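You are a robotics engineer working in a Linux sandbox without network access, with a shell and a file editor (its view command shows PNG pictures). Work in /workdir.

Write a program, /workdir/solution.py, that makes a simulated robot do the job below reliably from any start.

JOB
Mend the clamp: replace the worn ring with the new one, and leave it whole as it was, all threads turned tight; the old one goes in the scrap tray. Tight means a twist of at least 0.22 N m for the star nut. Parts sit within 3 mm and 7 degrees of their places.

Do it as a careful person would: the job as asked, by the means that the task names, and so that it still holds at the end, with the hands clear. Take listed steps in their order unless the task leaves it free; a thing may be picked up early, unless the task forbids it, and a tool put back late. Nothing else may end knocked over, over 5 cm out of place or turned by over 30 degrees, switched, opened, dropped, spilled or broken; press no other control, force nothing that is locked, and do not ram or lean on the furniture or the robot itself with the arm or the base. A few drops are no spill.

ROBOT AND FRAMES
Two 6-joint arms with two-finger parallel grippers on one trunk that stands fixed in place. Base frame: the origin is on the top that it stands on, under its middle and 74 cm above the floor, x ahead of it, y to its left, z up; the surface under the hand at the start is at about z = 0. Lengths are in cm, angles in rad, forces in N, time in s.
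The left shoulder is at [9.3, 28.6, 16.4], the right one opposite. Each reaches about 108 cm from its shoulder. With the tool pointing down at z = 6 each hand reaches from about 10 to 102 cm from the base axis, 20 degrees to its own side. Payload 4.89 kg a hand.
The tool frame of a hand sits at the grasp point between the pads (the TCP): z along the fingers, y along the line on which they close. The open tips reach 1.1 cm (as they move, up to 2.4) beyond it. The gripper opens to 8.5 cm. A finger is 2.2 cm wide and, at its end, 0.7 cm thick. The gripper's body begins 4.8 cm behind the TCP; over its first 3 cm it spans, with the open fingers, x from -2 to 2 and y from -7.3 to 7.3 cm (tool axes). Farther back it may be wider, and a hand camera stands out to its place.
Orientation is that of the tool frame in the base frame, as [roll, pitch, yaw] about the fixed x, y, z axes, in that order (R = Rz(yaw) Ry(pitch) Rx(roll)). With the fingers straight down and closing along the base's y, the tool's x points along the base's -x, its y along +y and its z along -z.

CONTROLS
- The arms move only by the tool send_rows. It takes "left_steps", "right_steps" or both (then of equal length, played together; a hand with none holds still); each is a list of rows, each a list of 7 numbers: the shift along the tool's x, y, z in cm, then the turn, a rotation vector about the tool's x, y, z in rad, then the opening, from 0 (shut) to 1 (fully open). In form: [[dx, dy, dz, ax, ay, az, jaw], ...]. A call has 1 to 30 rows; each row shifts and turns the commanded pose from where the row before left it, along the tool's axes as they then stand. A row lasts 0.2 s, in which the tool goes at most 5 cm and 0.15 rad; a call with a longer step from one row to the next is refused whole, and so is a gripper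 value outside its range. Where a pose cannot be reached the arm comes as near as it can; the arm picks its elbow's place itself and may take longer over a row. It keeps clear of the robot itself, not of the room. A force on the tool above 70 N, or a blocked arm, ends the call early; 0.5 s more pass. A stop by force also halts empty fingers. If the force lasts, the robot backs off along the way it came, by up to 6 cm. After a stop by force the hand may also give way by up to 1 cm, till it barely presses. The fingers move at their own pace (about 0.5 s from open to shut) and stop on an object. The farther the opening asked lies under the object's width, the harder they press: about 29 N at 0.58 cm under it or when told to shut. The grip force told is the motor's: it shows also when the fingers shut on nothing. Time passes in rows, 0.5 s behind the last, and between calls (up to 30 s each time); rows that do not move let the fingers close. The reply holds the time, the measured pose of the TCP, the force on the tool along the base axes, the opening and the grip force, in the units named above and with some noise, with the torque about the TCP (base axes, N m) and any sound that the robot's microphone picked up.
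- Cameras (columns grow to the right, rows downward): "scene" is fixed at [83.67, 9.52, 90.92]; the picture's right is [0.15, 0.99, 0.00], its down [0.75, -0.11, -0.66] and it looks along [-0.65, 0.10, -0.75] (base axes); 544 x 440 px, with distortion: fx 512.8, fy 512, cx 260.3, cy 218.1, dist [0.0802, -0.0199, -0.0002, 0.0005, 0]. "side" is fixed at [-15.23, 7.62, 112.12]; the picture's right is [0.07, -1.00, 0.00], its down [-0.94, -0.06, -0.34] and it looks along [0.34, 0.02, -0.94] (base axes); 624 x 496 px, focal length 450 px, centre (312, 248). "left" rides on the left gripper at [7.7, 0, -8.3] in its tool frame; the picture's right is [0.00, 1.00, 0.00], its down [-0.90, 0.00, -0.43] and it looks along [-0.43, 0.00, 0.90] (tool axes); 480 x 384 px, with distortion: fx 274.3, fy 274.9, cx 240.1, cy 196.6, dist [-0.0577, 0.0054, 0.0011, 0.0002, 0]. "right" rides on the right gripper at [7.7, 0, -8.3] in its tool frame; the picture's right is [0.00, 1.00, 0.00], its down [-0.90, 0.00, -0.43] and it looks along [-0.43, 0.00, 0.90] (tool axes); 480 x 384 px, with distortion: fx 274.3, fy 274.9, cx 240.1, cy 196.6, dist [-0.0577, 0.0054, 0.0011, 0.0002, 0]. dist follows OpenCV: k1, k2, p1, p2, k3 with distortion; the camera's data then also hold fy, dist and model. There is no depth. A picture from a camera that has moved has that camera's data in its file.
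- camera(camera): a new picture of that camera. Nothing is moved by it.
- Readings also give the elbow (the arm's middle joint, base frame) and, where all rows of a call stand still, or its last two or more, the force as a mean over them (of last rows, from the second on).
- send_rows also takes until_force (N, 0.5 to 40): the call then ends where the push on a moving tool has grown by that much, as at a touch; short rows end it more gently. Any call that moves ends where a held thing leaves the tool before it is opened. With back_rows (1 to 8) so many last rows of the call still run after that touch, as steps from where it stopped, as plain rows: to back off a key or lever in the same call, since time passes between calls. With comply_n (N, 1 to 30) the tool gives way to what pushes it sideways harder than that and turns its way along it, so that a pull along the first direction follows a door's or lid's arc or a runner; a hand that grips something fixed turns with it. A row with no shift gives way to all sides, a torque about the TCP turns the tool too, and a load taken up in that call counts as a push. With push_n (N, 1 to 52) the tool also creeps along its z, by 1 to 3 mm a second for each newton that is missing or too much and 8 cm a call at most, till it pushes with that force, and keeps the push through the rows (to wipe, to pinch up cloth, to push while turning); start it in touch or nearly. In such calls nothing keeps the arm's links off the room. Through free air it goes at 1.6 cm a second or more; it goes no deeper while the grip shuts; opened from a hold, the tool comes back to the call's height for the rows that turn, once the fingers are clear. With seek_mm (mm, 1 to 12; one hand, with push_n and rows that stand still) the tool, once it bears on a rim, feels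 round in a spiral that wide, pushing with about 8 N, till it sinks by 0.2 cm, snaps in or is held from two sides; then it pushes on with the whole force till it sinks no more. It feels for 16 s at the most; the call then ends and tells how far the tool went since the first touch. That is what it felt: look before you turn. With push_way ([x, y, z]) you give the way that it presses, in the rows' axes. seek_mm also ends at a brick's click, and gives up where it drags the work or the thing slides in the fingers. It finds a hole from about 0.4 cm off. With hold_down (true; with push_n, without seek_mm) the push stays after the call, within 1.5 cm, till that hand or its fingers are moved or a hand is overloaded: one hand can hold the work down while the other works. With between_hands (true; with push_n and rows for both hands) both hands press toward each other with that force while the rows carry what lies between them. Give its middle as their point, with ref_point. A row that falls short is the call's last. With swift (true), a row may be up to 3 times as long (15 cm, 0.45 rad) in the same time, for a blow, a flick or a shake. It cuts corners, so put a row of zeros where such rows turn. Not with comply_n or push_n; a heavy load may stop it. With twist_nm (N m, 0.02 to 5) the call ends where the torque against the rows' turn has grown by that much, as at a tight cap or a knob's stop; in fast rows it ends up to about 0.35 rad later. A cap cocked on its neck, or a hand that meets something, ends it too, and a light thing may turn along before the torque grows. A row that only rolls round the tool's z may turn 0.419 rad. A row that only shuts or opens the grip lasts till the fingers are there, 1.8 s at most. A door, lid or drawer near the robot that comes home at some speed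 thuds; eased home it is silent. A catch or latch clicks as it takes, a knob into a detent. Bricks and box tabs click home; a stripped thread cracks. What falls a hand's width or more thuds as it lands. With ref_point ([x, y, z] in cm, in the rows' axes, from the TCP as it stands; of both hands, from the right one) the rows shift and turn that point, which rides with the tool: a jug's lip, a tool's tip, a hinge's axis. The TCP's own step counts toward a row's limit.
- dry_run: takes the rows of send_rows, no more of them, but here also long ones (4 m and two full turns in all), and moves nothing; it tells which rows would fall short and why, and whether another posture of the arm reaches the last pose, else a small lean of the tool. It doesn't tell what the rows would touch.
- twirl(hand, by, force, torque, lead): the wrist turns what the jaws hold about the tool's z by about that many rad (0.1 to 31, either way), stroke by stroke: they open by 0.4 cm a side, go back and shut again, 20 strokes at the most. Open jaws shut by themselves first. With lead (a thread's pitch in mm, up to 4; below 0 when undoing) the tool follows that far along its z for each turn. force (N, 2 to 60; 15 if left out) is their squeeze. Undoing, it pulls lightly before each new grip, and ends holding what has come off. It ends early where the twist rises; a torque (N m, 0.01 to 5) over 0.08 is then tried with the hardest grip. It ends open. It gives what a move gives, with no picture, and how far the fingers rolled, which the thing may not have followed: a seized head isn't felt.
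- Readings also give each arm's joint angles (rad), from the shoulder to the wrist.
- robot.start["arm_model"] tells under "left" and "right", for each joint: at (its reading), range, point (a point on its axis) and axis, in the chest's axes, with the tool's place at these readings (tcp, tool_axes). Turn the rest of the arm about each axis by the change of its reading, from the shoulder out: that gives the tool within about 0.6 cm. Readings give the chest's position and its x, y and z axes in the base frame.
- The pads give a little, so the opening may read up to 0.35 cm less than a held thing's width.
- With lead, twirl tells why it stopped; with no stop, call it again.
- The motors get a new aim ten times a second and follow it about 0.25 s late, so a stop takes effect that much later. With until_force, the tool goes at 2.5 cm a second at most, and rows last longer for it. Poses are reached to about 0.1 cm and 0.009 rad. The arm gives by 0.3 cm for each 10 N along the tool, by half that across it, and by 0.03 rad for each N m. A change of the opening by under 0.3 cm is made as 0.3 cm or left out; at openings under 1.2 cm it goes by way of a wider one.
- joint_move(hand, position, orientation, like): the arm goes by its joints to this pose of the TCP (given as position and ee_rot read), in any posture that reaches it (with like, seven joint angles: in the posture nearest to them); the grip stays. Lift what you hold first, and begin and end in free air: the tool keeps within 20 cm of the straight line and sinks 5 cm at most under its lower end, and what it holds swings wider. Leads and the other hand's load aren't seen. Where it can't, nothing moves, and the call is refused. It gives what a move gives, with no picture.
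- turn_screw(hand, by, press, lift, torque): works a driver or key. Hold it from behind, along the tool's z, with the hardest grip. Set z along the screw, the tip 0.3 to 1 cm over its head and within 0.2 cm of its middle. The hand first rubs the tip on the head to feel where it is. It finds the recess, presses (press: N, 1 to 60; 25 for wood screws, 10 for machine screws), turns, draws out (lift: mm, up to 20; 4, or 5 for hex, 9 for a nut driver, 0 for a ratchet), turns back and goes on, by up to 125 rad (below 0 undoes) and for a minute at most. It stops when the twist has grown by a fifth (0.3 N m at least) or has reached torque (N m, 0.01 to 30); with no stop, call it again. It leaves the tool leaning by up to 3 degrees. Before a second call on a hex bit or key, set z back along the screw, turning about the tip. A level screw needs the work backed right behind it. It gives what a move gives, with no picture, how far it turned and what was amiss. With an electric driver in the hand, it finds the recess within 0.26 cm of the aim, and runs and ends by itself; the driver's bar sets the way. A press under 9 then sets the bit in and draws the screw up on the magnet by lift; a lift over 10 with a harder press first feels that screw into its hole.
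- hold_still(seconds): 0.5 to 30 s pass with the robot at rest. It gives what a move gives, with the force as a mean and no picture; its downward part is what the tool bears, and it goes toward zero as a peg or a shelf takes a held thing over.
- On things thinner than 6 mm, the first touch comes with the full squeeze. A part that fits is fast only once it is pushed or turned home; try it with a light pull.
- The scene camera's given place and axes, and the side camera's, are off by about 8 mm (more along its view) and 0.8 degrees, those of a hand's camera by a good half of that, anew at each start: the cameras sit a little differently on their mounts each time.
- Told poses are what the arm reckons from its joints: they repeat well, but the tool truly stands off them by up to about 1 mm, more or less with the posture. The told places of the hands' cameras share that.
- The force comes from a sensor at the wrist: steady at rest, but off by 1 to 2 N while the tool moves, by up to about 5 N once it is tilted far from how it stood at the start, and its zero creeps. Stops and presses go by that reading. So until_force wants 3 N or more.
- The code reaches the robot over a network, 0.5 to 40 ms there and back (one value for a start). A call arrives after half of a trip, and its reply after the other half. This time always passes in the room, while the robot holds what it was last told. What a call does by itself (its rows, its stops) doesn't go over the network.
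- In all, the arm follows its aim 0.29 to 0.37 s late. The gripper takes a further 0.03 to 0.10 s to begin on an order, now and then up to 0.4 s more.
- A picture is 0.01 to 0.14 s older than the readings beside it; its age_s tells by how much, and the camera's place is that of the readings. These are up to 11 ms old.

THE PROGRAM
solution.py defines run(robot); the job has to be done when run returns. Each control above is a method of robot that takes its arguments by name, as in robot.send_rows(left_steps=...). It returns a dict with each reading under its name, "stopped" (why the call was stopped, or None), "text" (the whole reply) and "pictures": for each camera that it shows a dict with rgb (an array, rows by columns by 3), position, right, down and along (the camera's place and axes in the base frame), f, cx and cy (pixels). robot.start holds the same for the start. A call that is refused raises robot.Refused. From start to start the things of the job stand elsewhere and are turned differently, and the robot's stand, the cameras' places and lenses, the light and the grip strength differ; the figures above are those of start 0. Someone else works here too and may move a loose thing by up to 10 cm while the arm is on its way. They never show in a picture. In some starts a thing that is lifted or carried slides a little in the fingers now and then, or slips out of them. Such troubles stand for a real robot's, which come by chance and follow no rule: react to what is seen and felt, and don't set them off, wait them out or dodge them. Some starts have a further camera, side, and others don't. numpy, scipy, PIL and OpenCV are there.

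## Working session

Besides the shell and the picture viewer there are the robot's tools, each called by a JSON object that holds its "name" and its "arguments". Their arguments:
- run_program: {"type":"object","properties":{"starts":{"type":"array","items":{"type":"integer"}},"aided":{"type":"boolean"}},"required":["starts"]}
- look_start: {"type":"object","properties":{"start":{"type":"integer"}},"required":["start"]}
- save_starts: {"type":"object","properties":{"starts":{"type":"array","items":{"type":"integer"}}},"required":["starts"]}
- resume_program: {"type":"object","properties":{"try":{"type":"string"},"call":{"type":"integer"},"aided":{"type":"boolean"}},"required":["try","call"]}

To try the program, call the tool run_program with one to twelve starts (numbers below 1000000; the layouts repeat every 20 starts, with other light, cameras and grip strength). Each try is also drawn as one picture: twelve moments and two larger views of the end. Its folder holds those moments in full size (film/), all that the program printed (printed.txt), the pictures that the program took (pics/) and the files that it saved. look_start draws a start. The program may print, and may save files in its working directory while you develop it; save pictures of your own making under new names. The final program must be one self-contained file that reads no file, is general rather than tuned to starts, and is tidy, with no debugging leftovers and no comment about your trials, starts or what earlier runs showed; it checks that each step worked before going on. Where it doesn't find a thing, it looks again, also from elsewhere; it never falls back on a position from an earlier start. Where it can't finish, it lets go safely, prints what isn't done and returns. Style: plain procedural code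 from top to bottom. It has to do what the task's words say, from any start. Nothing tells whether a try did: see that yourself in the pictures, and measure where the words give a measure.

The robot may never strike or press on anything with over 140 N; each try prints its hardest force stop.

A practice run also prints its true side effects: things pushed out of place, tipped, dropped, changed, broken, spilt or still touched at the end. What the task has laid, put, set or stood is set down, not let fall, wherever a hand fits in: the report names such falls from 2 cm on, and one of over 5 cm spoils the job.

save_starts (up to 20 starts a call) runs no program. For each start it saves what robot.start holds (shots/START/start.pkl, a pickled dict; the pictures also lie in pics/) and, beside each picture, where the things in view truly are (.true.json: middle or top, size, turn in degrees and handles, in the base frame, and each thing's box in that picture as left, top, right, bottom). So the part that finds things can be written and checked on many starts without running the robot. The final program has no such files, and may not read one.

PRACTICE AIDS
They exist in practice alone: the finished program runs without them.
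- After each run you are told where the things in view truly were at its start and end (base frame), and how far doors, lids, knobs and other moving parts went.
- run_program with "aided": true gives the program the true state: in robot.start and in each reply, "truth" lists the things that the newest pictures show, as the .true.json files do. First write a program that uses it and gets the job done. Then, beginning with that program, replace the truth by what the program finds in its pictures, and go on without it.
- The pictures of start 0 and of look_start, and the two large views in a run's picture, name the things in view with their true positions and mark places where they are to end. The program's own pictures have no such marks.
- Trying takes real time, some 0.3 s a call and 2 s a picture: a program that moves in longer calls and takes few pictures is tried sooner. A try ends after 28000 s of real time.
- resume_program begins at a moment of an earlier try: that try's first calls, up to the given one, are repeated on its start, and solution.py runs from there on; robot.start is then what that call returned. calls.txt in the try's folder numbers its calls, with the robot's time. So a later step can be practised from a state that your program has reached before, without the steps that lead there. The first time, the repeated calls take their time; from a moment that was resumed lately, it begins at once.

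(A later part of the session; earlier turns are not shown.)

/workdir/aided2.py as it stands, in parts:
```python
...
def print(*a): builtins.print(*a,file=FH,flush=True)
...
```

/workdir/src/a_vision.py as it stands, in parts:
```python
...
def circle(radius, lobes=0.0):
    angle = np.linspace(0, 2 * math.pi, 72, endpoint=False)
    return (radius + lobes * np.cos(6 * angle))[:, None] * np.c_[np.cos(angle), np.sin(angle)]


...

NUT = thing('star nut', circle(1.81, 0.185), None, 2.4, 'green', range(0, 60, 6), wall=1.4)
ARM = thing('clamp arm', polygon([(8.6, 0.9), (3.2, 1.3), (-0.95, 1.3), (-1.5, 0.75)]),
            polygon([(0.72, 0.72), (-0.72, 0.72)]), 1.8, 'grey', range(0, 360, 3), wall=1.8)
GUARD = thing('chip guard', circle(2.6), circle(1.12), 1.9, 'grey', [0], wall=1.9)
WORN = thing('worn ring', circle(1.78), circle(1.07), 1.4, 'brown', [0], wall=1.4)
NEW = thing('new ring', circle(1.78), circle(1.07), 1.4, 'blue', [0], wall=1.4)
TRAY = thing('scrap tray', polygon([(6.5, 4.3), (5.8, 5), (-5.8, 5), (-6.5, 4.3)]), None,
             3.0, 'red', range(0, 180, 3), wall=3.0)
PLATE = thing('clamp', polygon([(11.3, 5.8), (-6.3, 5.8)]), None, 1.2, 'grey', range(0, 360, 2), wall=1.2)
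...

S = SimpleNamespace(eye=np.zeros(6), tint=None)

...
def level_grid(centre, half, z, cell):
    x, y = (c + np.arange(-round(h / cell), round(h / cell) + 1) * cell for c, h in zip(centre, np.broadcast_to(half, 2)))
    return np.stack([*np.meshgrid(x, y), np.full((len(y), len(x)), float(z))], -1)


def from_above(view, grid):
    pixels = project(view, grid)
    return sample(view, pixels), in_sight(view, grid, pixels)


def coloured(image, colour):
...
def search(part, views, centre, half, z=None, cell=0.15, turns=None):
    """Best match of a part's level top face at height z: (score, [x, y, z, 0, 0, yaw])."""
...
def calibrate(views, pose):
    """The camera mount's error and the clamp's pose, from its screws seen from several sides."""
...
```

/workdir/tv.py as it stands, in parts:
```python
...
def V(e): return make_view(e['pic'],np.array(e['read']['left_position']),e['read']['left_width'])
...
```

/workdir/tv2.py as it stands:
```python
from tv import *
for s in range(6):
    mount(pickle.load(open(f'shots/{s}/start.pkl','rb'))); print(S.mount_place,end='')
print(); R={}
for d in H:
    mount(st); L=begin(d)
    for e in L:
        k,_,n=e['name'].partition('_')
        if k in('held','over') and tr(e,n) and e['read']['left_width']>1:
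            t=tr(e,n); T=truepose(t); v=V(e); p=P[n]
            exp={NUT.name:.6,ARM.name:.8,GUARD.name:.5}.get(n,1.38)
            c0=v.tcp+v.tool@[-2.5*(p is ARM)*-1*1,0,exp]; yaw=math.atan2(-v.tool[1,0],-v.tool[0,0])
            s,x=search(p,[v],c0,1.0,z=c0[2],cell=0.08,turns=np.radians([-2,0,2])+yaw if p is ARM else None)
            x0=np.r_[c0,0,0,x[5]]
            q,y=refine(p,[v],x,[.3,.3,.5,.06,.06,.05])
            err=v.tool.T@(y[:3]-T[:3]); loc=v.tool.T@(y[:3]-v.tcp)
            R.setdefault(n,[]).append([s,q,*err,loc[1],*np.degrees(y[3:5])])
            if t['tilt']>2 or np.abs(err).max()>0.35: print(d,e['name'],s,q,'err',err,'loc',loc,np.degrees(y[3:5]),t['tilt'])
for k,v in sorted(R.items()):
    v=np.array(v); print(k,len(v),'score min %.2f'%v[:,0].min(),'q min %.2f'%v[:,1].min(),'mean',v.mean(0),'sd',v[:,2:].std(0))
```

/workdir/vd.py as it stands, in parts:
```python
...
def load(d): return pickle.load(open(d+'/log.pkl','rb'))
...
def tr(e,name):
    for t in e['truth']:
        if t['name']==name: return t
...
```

View /workdir/v/a.png

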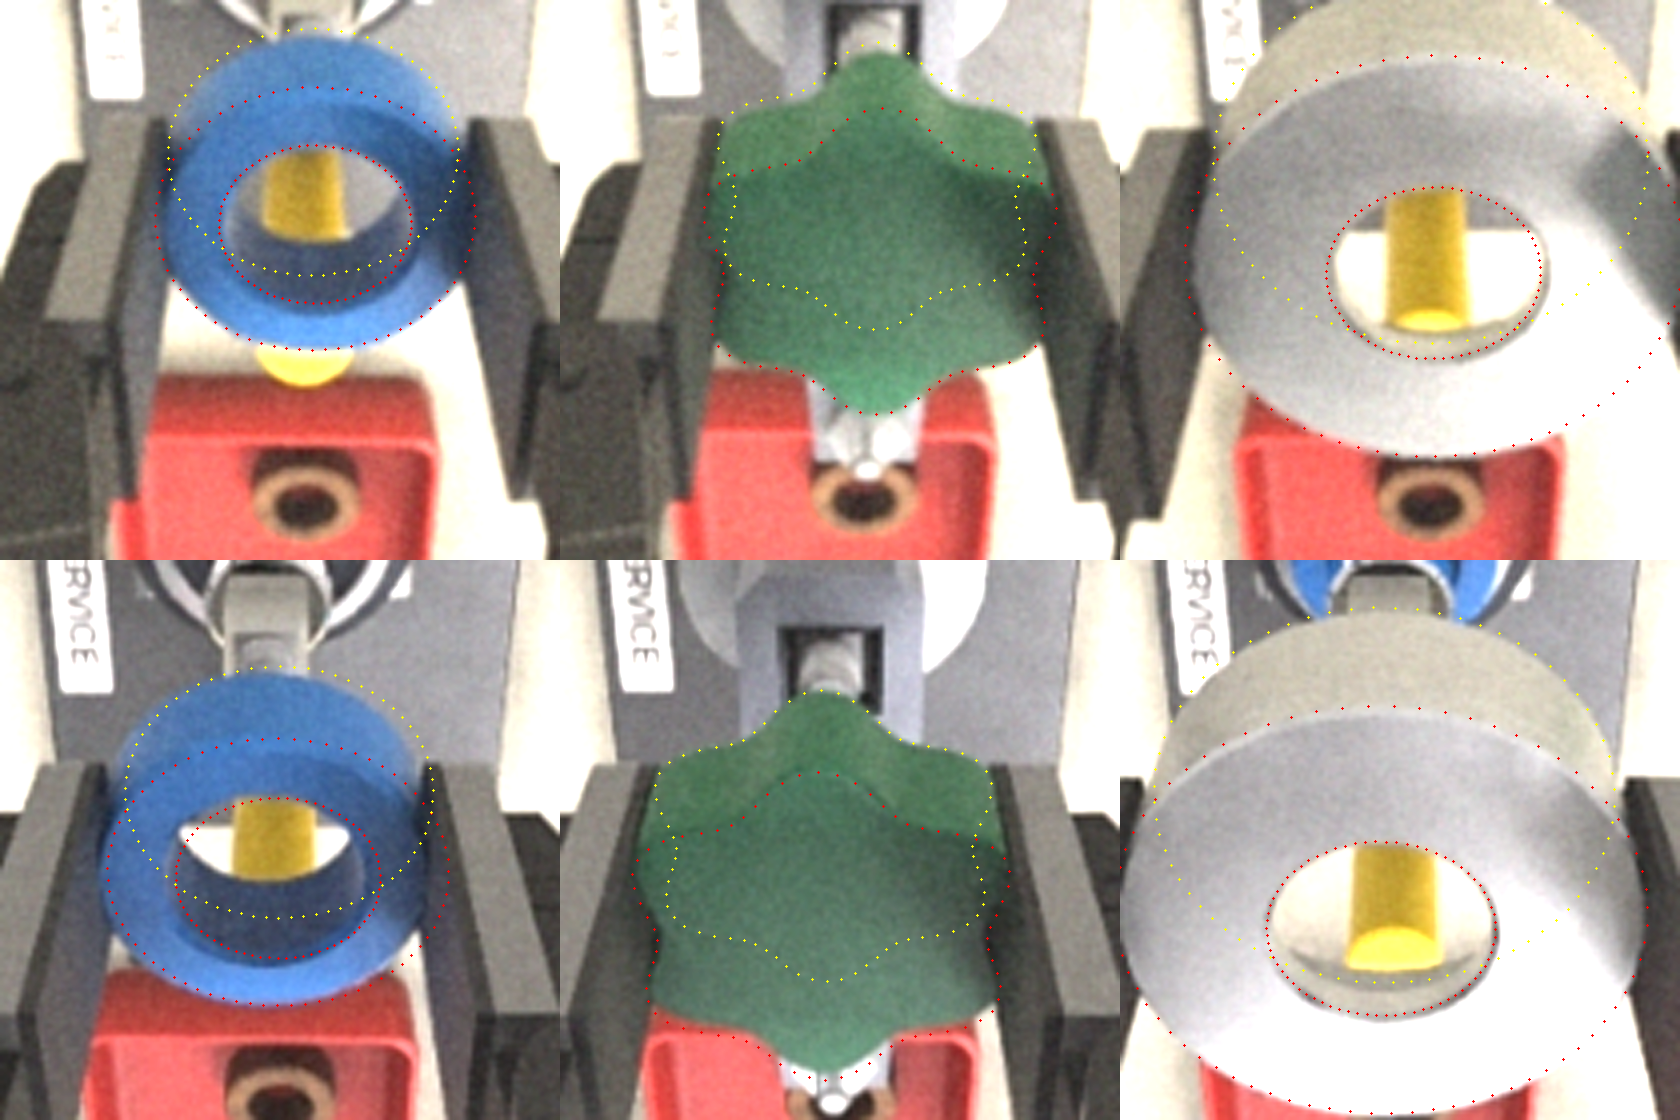

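```bash
cd /workdir && sed -i "s/circle(1.81, 0.185)/circle(1.775, 0.185)/; s/circle(1.78), circle(1.07), 1.4, 'brown', \[0\], wall=1.4/circle(1.76), circle(1.04), 1.4, 'brown', [0], wall=1.25/; s/circle(1.78), circle(1.07), 1.4, 'blue', \[0\], wall=1.4/circle(1.76), circle(1.04), 1.4, 'blue', [0], wall=1.25/; s/circle(2.6), circle(1.12)/circle(2.6), circle(1.13)/; s/(8.6, 0.9), (3.2, 1.3), (-0.95, 1.3), (-1.5, 0.75)/(8.65, 0.91), (3.2, 1.31), (-0.95, 1.31), (-1.5, 0.76)/" src/a_vision.py && python tv2.py | tail -8; python tv.py | grep "open\|near"
cat >> src/a_vision.py <<'EOF'


def find_clamp(views):
    """The clamp's plate, searched under each green patch at the height of the star nut."""
    grid = level_grid(BENCH_MIDDLE, BENCH_HALF, NUT.seat, 0.3)
    green, count = 0, 0
    for view in views:
        image, seen = from_above(view, grid)
        green, count = green + (coloured(image, 'green') & seen), count + seen
    green = cv2.blur((green / np.maximum(count, 1.5)).astype(np.float32), (11, 11))
    best = (0.4, None)
    for _ in range(4):
        row, column = np.unravel_index(green.argmax(), green.shape)
        if green[row, column] > 0.25:
            best = max(best, search(PLATE, views, grid[row, column], 1.8, cell=0.3), key=lambda found: found[0])
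            cv2.circle(green, (int(column), int(row)), 10, 0, -1)
    return best[1]


def bare_bench(views, grid):
    """Which cells of the grid some picture shows as plain bench top."""
    bare = np.zeros(grid.shape[:2], bool)
    for view in views:
        image, seen = from_above(view, grid)
        light = image.mean(-1)
        plain = cv2.morphologyEx(light, cv2.MORPH_GRADIENT, np.ones((3, 3))) < 0.13
        plain &= seen & (np.ptp(image, axis=-1) < 0.075) & (light > np.median(view.image[:200]) - 0.6)
        bare |= cv2.morphologyEx(plain.astype(np.uint8), cv2.MORPH_OPEN, np.ones((9, 9))) > 0
    return bare
EOF
cat > t5.py <<'EOF'
from tv import *
BENCH_MIDDLE=(22,2); BENCH_HALF=(30,44); NUT.seat=14.6
ims=[]
for d in sorted(glob.glob('runs/01[456]_*')):
    L=load(d); S.eye=np.zeros(6); S.tint=None; V(L[1]); vs=[V(e) for e in L[:8]]; c=np.array(tr(L[4],'star nut')['centre'])
    t0=time.time(); p=find_clamp(vs[:3]); t1=time.time(); S.eye,pose=calibrate(vs[3:],p); t2=time.time()
    tray=search(TRAY,vs,BENCH_MIDDLE,BENCH_HALF,cell=0.3); t3=time.time(); ring=search(NEW,vs,BENCH_MIDDLE,BENCH_HALF,cell=0.2); t4=time.time()
    fg=search(GUARD,vs[:3],BENCH_MIDDLE,BENCH_HALF,cell=0.2); fn=search(NUT,vs[:3],BENCH_MIDDLE,BENCH_HALF,cell=0.2); fw=search(WORN,vs[:3],BENCH_MIDDLE,BENCH_HALF,cell=0.2); fa=search(ARM,vs[:3],BENCH_MIDDLE,BENCH_HALF,cell=0.3)
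    print(d[5:],p[:2]-c[:2],'%.0f'%math.degrees(p[5]),'tray %.2f'%tray[0],tray[1][:2]-c[:2]-[-1,-24],'%.0f'%math.degrees(tray[1][5]),'ring %.2f'%ring[0],ring[1][:2],'false',np.array([fg[0],fn[0],fw[0],fa[0]]),np.diff([t0,t1,t2,t3,t4,time.time()]).round(1))
    g=level_grid(BENCH_MIDDLE,BENCH_HALF,0,0.25); b=bare_bench(vs,g); im=np.exp(from_above(vs[1],g)[0]).clip(0,255); im[~b]=im[~b]*.5+[100,0,0]; ims.append(im.astype(np.uint8)[::-1])
cv2.imwrite('v/a.png',np.vstack([np.hstack(ims[i:i+7]) for i in range(0,28,7)])[:,:,::-1])
EOF
python t5.py
```

```text
[ 7.64  0.03 -8.34][ 7.73 -0.04 -8.33][ 7.75  0.01 -8.36][ 7.63  0.06 -8.34][ 7.62  0.04 -8.37][ 7.71 -0.07 -8.32]
runs/014_start1 over_clamp arm 0.5248008966445923 0.5524475524475524 err [0.1  0.01 0.45] loc [ 2.62 -0.05  0.58] [1.57 1.1 ] 7
runs/016_start37 over_star nut 0.5764701962471008 0.8210526315789474 err [-0.13 -0.09  0.13] loc [-0.15 -0.13  0.55] [-0.66  1.82] 3
chip guard 32 score min 0.43 q min 0.64 mean [ 0.67  0.72 -0.01 -0.   -0.04 -0.01  0.85 -0.17] sd [0.04 0.05 0.03 0.03 0.38 0.6 ]
clamp arm 32 score min 0.52 q min 0.55 mean [ 0.64  0.74  0.01 -0.01 -0.03 -0.02  0.03  0.4 ] sd [0.05 0.05 0.09 0.04 0.53 0.36]
new ring 15 score min 0.60 q min 0.60 mean [ 0.65  0.72  0.1   0.   -0.02 -0.01 -0.93  0.21] sd [0.05 0.06 0.04 0.04 0.4  0.43]
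star nut 32 score min 0.51 q min 0.71 mean [ 0.63  0.82 -0.07 -0.02  0.07 -0.02 -1.02  0.  ] sd [0.05 0.05 0.04 0.03 0.89 0.82]
worn ring 16 score min 0.47 q min 0.61 mean [ 0.52  0.75  0.1  -0.02 -0.05 -0.01 -0.61  0.21] sd [0.04 0.05 0.03 0.03 0.27 0.36]
('chip guard', 'near') 16 score min 0.70 q min 0.68 mean [ 0.87  0.05  0.82  0.01 -0.    0.   -0.09  0.    0.03] sd [0.03 0.05 0.   0.06]
('chip guard', 'open') 16 score min 0.75 q min 0.62 mean [ 0.84  0.03  0.71 -0.01 -0.   -0.   -0.03  0.    0.03] sd [0.03 0.04 0.   0.03]
('clamp arm', 'near') 16 score min 0.78 q min 0.54 mean [0.82 0.03 0.82 0.01 0.02 0.05 0.02 0.4  0.02] sd [0.03 0.04 0.39 0.17]
('clamp arm', 'open') 16 score min 0.66 q min 0.56 mean [ 0.74  0.04  0.81  0.    0.02 -0.11  0.03  0.4   0.02] sd [0.04 0.05 0.53 0.04]
('new ring', 'near') 23 score min 0.92 q min 0.48 mean [0.94 0.03 0.65 0.   0.   0.   0.28 0.   0.03] sd [0.05 0.05 0.   0.08]
('new ring', 'open') 23 score min 0.90 q min 0.60 mean [0.93 0.05 0.76 0.04 0.   0.   0.14 0.   0.03] sd [0.04 0.05 0.   0.05]
('star nut', 'near') 16 score min 0.78 q min 0.79 mean [ 0.83  0.03  0.87 -0.01  0.01 -0.2  -0.01  0.01  0.02] sd [0.04 0.05 0.31 0.04]
('star nut', 'open') 16 score min 0.72 q min 0.68 mean [ 0.79  0.03  0.84 -0.02  0.02 -0.24 -0.01  0.01  0.02] sd [0.05 0.06 0.29 0.02]Traceback (most recent call last):
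  File "/workdir/t5.py", line 6, in <module>
    t0=time.time(); p=find_clamp(vs[:3]); t1=time.time(); S.eye,pose=calibrate(vs[3:],p); t2=time.time()
                      ~~~~~~~~~~^^^^^^^^
  File "<string>", line 254, in find_clamp
NameError: name 'BENCH_MIDDLE' is not defined
```

View /workdir/v/a.png

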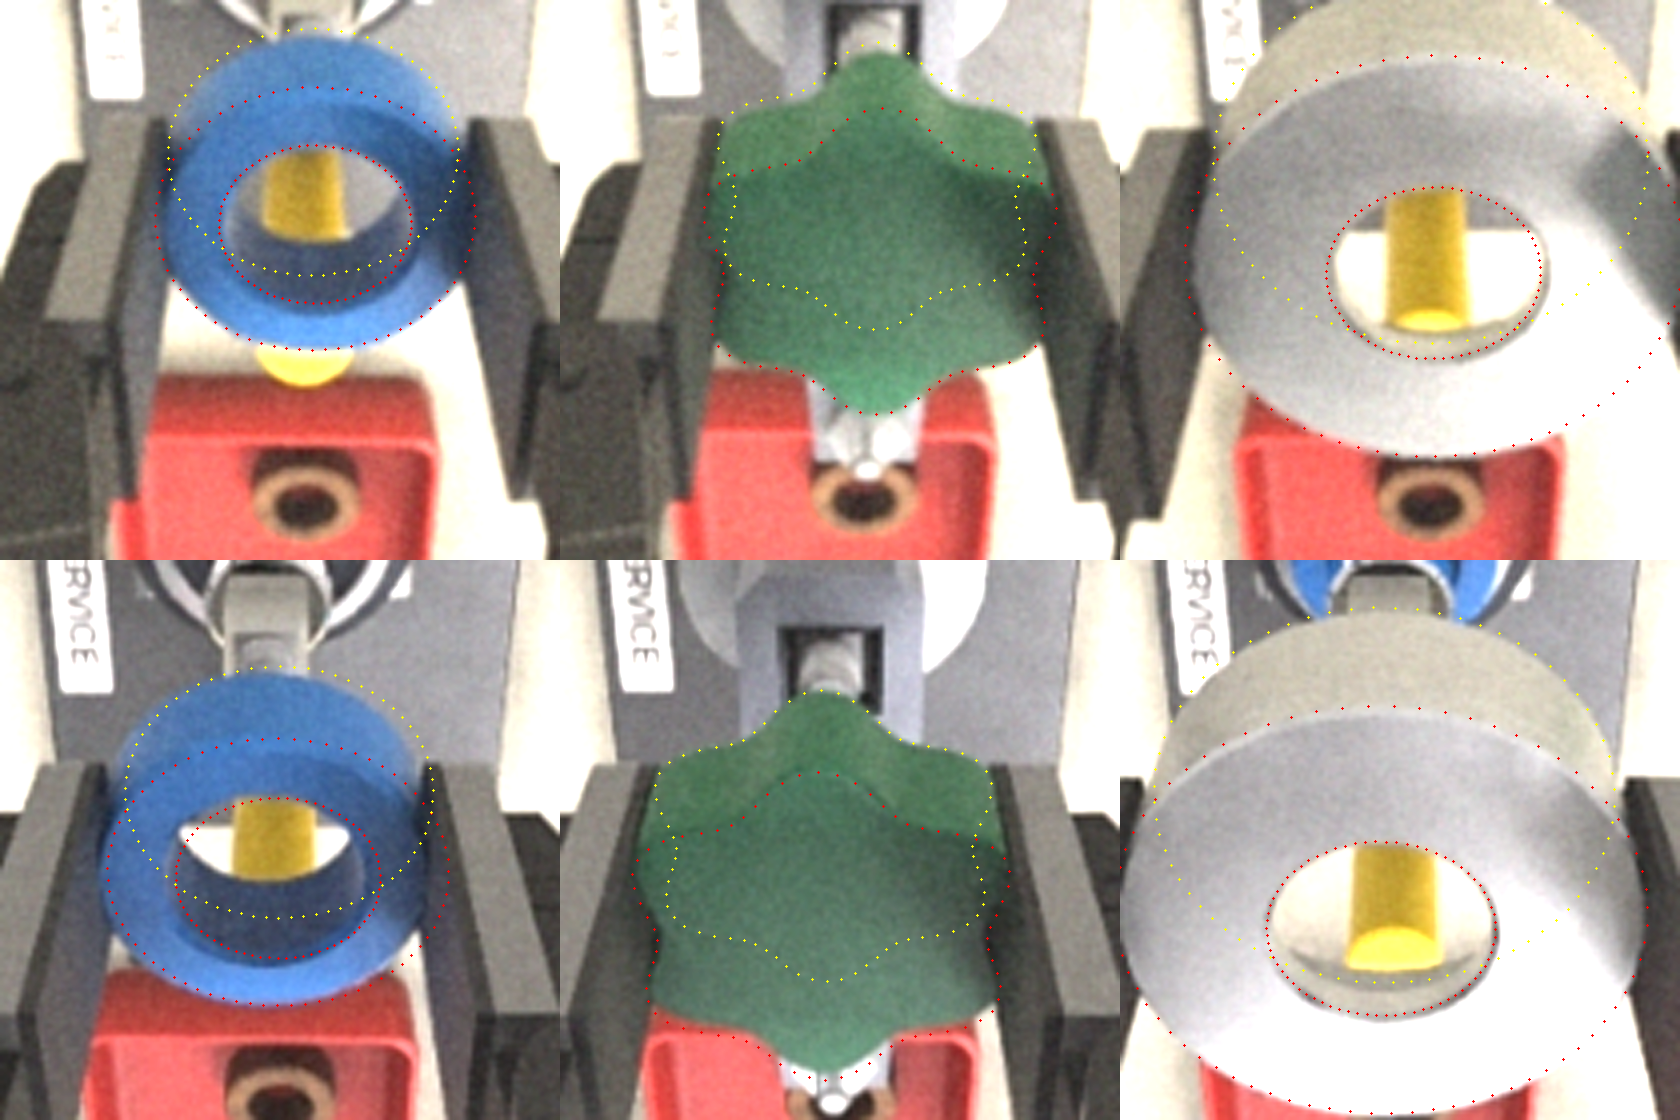

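```bash
cd /workdir && sed -i "s/circle(1.76), circle(1.04)/circle(1.77), circle(1.055)/; s/wall=1.25/wall=1.32/; s/circle(1.775, 0.185)/circle(1.765, 0.185)/; s/^S = SimpleNamespace/BENCH_MIDDLE, BENCH_HALF = (22, 2), (30, 44)\n\nS = SimpleNamespace/" src/a_vision.py && python tv2.py | tail -5; python t5.py
```

```text
chip guard 32 score min 0.43 q min 0.64 mean [ 0.67  0.72 -0.01 -0.   -0.04 -0.01  0.85 -0.17] sd [0.04 0.05 0.03 0.03 0.38 0.6 ]
clamp arm 32 score min 0.52 q min 0.55 mean [ 0.64  0.74  0.01 -0.01 -0.03 -0.02  0.03  0.4 ] sd [0.05 0.05 0.09 0.04 0.53 0.36]
new ring 15 score min 0.60 q min 0.55 mean [ 0.65  0.68 -0.01  0.01  0.1  -0.01 -1.24  0.43] sd [0.05 0.06 0.05 0.04 0.53 0.73]
star nut 32 score min 0.52 q min 0.69 mean [ 0.63  0.81 -0.03 -0.02  0.02 -0.01 -0.97 -0.03] sd [0.06 0.05 0.04 0.03 0.9  0.79]
worn ring 16 score min 0.49 q min 0.65 mean [ 0.54  0.71  0.   -0.01  0.06 -0.01 -0.87  0.23] sd [0.04 0.05 0.04 0.03 0.3  0.38]
014_start1 [-0.4 -0.2] 272 tray 0.93 [0.  0.1] 90 ring 0.89 [17.  -0.4] false [0.61 0.3  0.09 0.57] [1.8 0.6 0.3 0.3 0.9]
014_start4 [-0.1 -0.4] 270 tray 0.91 [-0.3  0.2] 90 ring 0.92 [22.  21.2] false [0.6  0.48 0.09 0.6 ] [1.5 0.5 0.2 0.2 0.8]
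014_start5 [-0.6 -0.7] 272 tray 0.91 [ 0.1 -0.1] 90 ring 0.91 [ 1.2 10. ] false [0.34 0.38 0.09 0.59] [1.3 0.5 0.2 0.2 0.7]
014_start6 [-0.1  0.4] 270 tray 0.91 [0.  0.1] 90 ring 0.90 [20.2 32.6] false [0.52 0.43 0.09 0.61] [1.  0.5 0.2 0.2 0.7]
015_start10 [ 0.1 -0.5] 272 tray 0.92 [-0.1  0.1] 90 ring 0.88 [24.6 25.2] false [0.54 0.51 0.08 0.62] [1.  0.5 0.2 0.2 0.8]
015_start11 [-0.4  0.5] 272 tray 0.92 [0.  0.2] 90 ring 0.92 [30.  21.6] false [0.57 0.34 0.07 0.55] [1.3 0.5 0.2 0.2 0.7]
015_start12 [0.2 0.2] 270 tray 0.91 [ 0.  -0.1] 90 ring 0.88 [35.4 31.8] false [0.5  0.17 0.08 0.58] [1.3 0.5 0.3 0.2 0.8]
015_start13 [-0.8  0.6] 272 tray 0.92 [0.2 0. ] 90 ring 0.88 [26.  31.8] false [0.52 0.43 0.07 0.57] [1.4 0.5 0.3 0.2 0.9]
015_start14 [0.4 0. ] 270 tray 0.93 [-0.1  0. ] 90 ring 0.92 [ 9.4 16.6] false [0.6  0.37 0.07 0.59] [0.8 0.5 0.2 0.2 0.8]
015_start15 [ 0.1 -0.5] 270 tray 0.93 [ 0.2 -0.2] 90 ring 0.92 [6.8 6.8] false [0.37 0.43 0.07 0.57] [1.4 0.5 0.3 0.2 0.9]
015_start2 [ 0.2 -0.7] 268 tray 0.90 [ 0.  -0.1] 90 ring 0.88 [34.4 29.2] false [0.5  0.35 0.09 0.59] [1.3 0.5 0.3 0.2 0.9]
015_start3 [-0.4 -0.5] 268 tray 0.92 [0.  0.1] 90 ring 0.93 [13.6  5.4] false [0.64 0.13 0.08 0.6 ] [1.  0.7 0.3 0.2 0.8]
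015_start5 [-0.3 -1. ] 268 tray 0.92 [ 0.1 -0.1] 90 ring 0.90 [ 1.2 10. ] false [0.35 0.39 0.08 0.59] [1.4 0.6 0.3 0.2 0.7]
015_start7 [-0.1  0.1] 270 tray 0.91 [ 0.  -0.2] 90 ring 0.90 [34.8  9. ] false [0.5  0.45 0.12 0.58] [1.4 0.5 0.2 0.2 0.8]
015_start8 [0.7 0.3] 270 tray 0.92 [-0.1  0. ] 90 ring 0.93 [ 7.8 10.4] false [0.52 0.48 0.07 0.57] [1.7 0.8 0.3 0.2 0.8]
015_start9 [ 0.4 -0.4] 270 tray 0.91 [-0.1  0.2] 90 ring 0.93 [21.6 17.2] false [0.6  0.61 0.08 0.62] [1.3 0.6 0.3 0.2 0.7]
016_start22 [-0.7  0.8] 270 tray 0.90 [0.  0.2] 90 ring 0.87 [34.2 29.4] false [0.49 0.27 0.09 0.59] [1.  0.5 0.3 0.3 0.8]
016_start23 [0.5 0.1] 272 tray 0.92 [0.  0.1] 90 ring 0.92 [13.6  5.2] false [0.64 0.15 0.08 0.59] [1.  0.5 0.3 0.2 0.7]
016_start27 [0.5 0.4] 268 tray 0.90 [-0.3  0.1] 90 ring 0.89 [34.8  9.2] false [0.52 0.56 0.12 0.64] [1.  0.5 0.3 0.2 0.7]
016_start28 [0.1 0. ] 270 tray 0.94 [-0.1  0. ] 90 ring 0.92 [ 7.8 10.4] false [0.38 0.51 0.06 0.54] [1.3 0.5 0.2 0.2 0.8]
016_start30 [0.1 0.1] 270 tray 0.92 [-0.1  0.1] 90 ring 0.88 [24.8 25.2] false [0.5  0.53 0.09 0.6 ] [1.  0.5 0.3 0.2 0.7]
016_start32 [ 0.2 -0.4] 270 tray 0.90 [ 0.  -0.1] 90 ring 0.87 [35.4 32. ] false [0.48 0.16 0.1  0.58] [1.1 0.5 0.3 0.3 0.8]
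016_start33 [ 0.1 -0.9] 268 tray 0.93 [-0.1  0. ] 90 ring 0.92 [26.  31.8] false [0.52 0.39 0.05 0.51] [1.4 0.6 0.3 0.2 0.8]
016_start34 [ 0.1 -0.3] 270 tray 0.93 [-0.1  0. ] 90 ring 0.94 [ 9.4 16.6] false [0.62 0.43 0.07 0.56] [1.  0.5 0.2 0.2 0.7]
016_start35 [-0.2  0.4] 268 tray 0.92 [-0.1  0.1] 90 ring 0.92 [6.8 7. ] false [0.34 0.38 0.06 0.6 ] [1.3 0.5 0.2 0.2 0.7]
016_start37 [0.5 0.7] 268 tray 0.91 [-0.3  0.1] 90 ring 0.91 [10.   3.4] false [0.58 0.51 0.09 0.6 ] [1.3 0.5 0.3 0.2 0.8]
016_start38 [-0.2  0.3] 270 tray 0.92 [-0.1  0. ] 90 ring 0.92 [13.2 22.2] false [0.58 0.25 0.07 0.59] [1.  0.5 0.2 0.3 0.9]
016_start5 [ 0. -1.] 268 tray 0.92 [ 0.1 -0.1] 90 ring 0.90 [ 1.2 10. ] false [0.34 0.4  0.07 0.6 ] [1.3 0.6 0.3 0.2 0.8]
```

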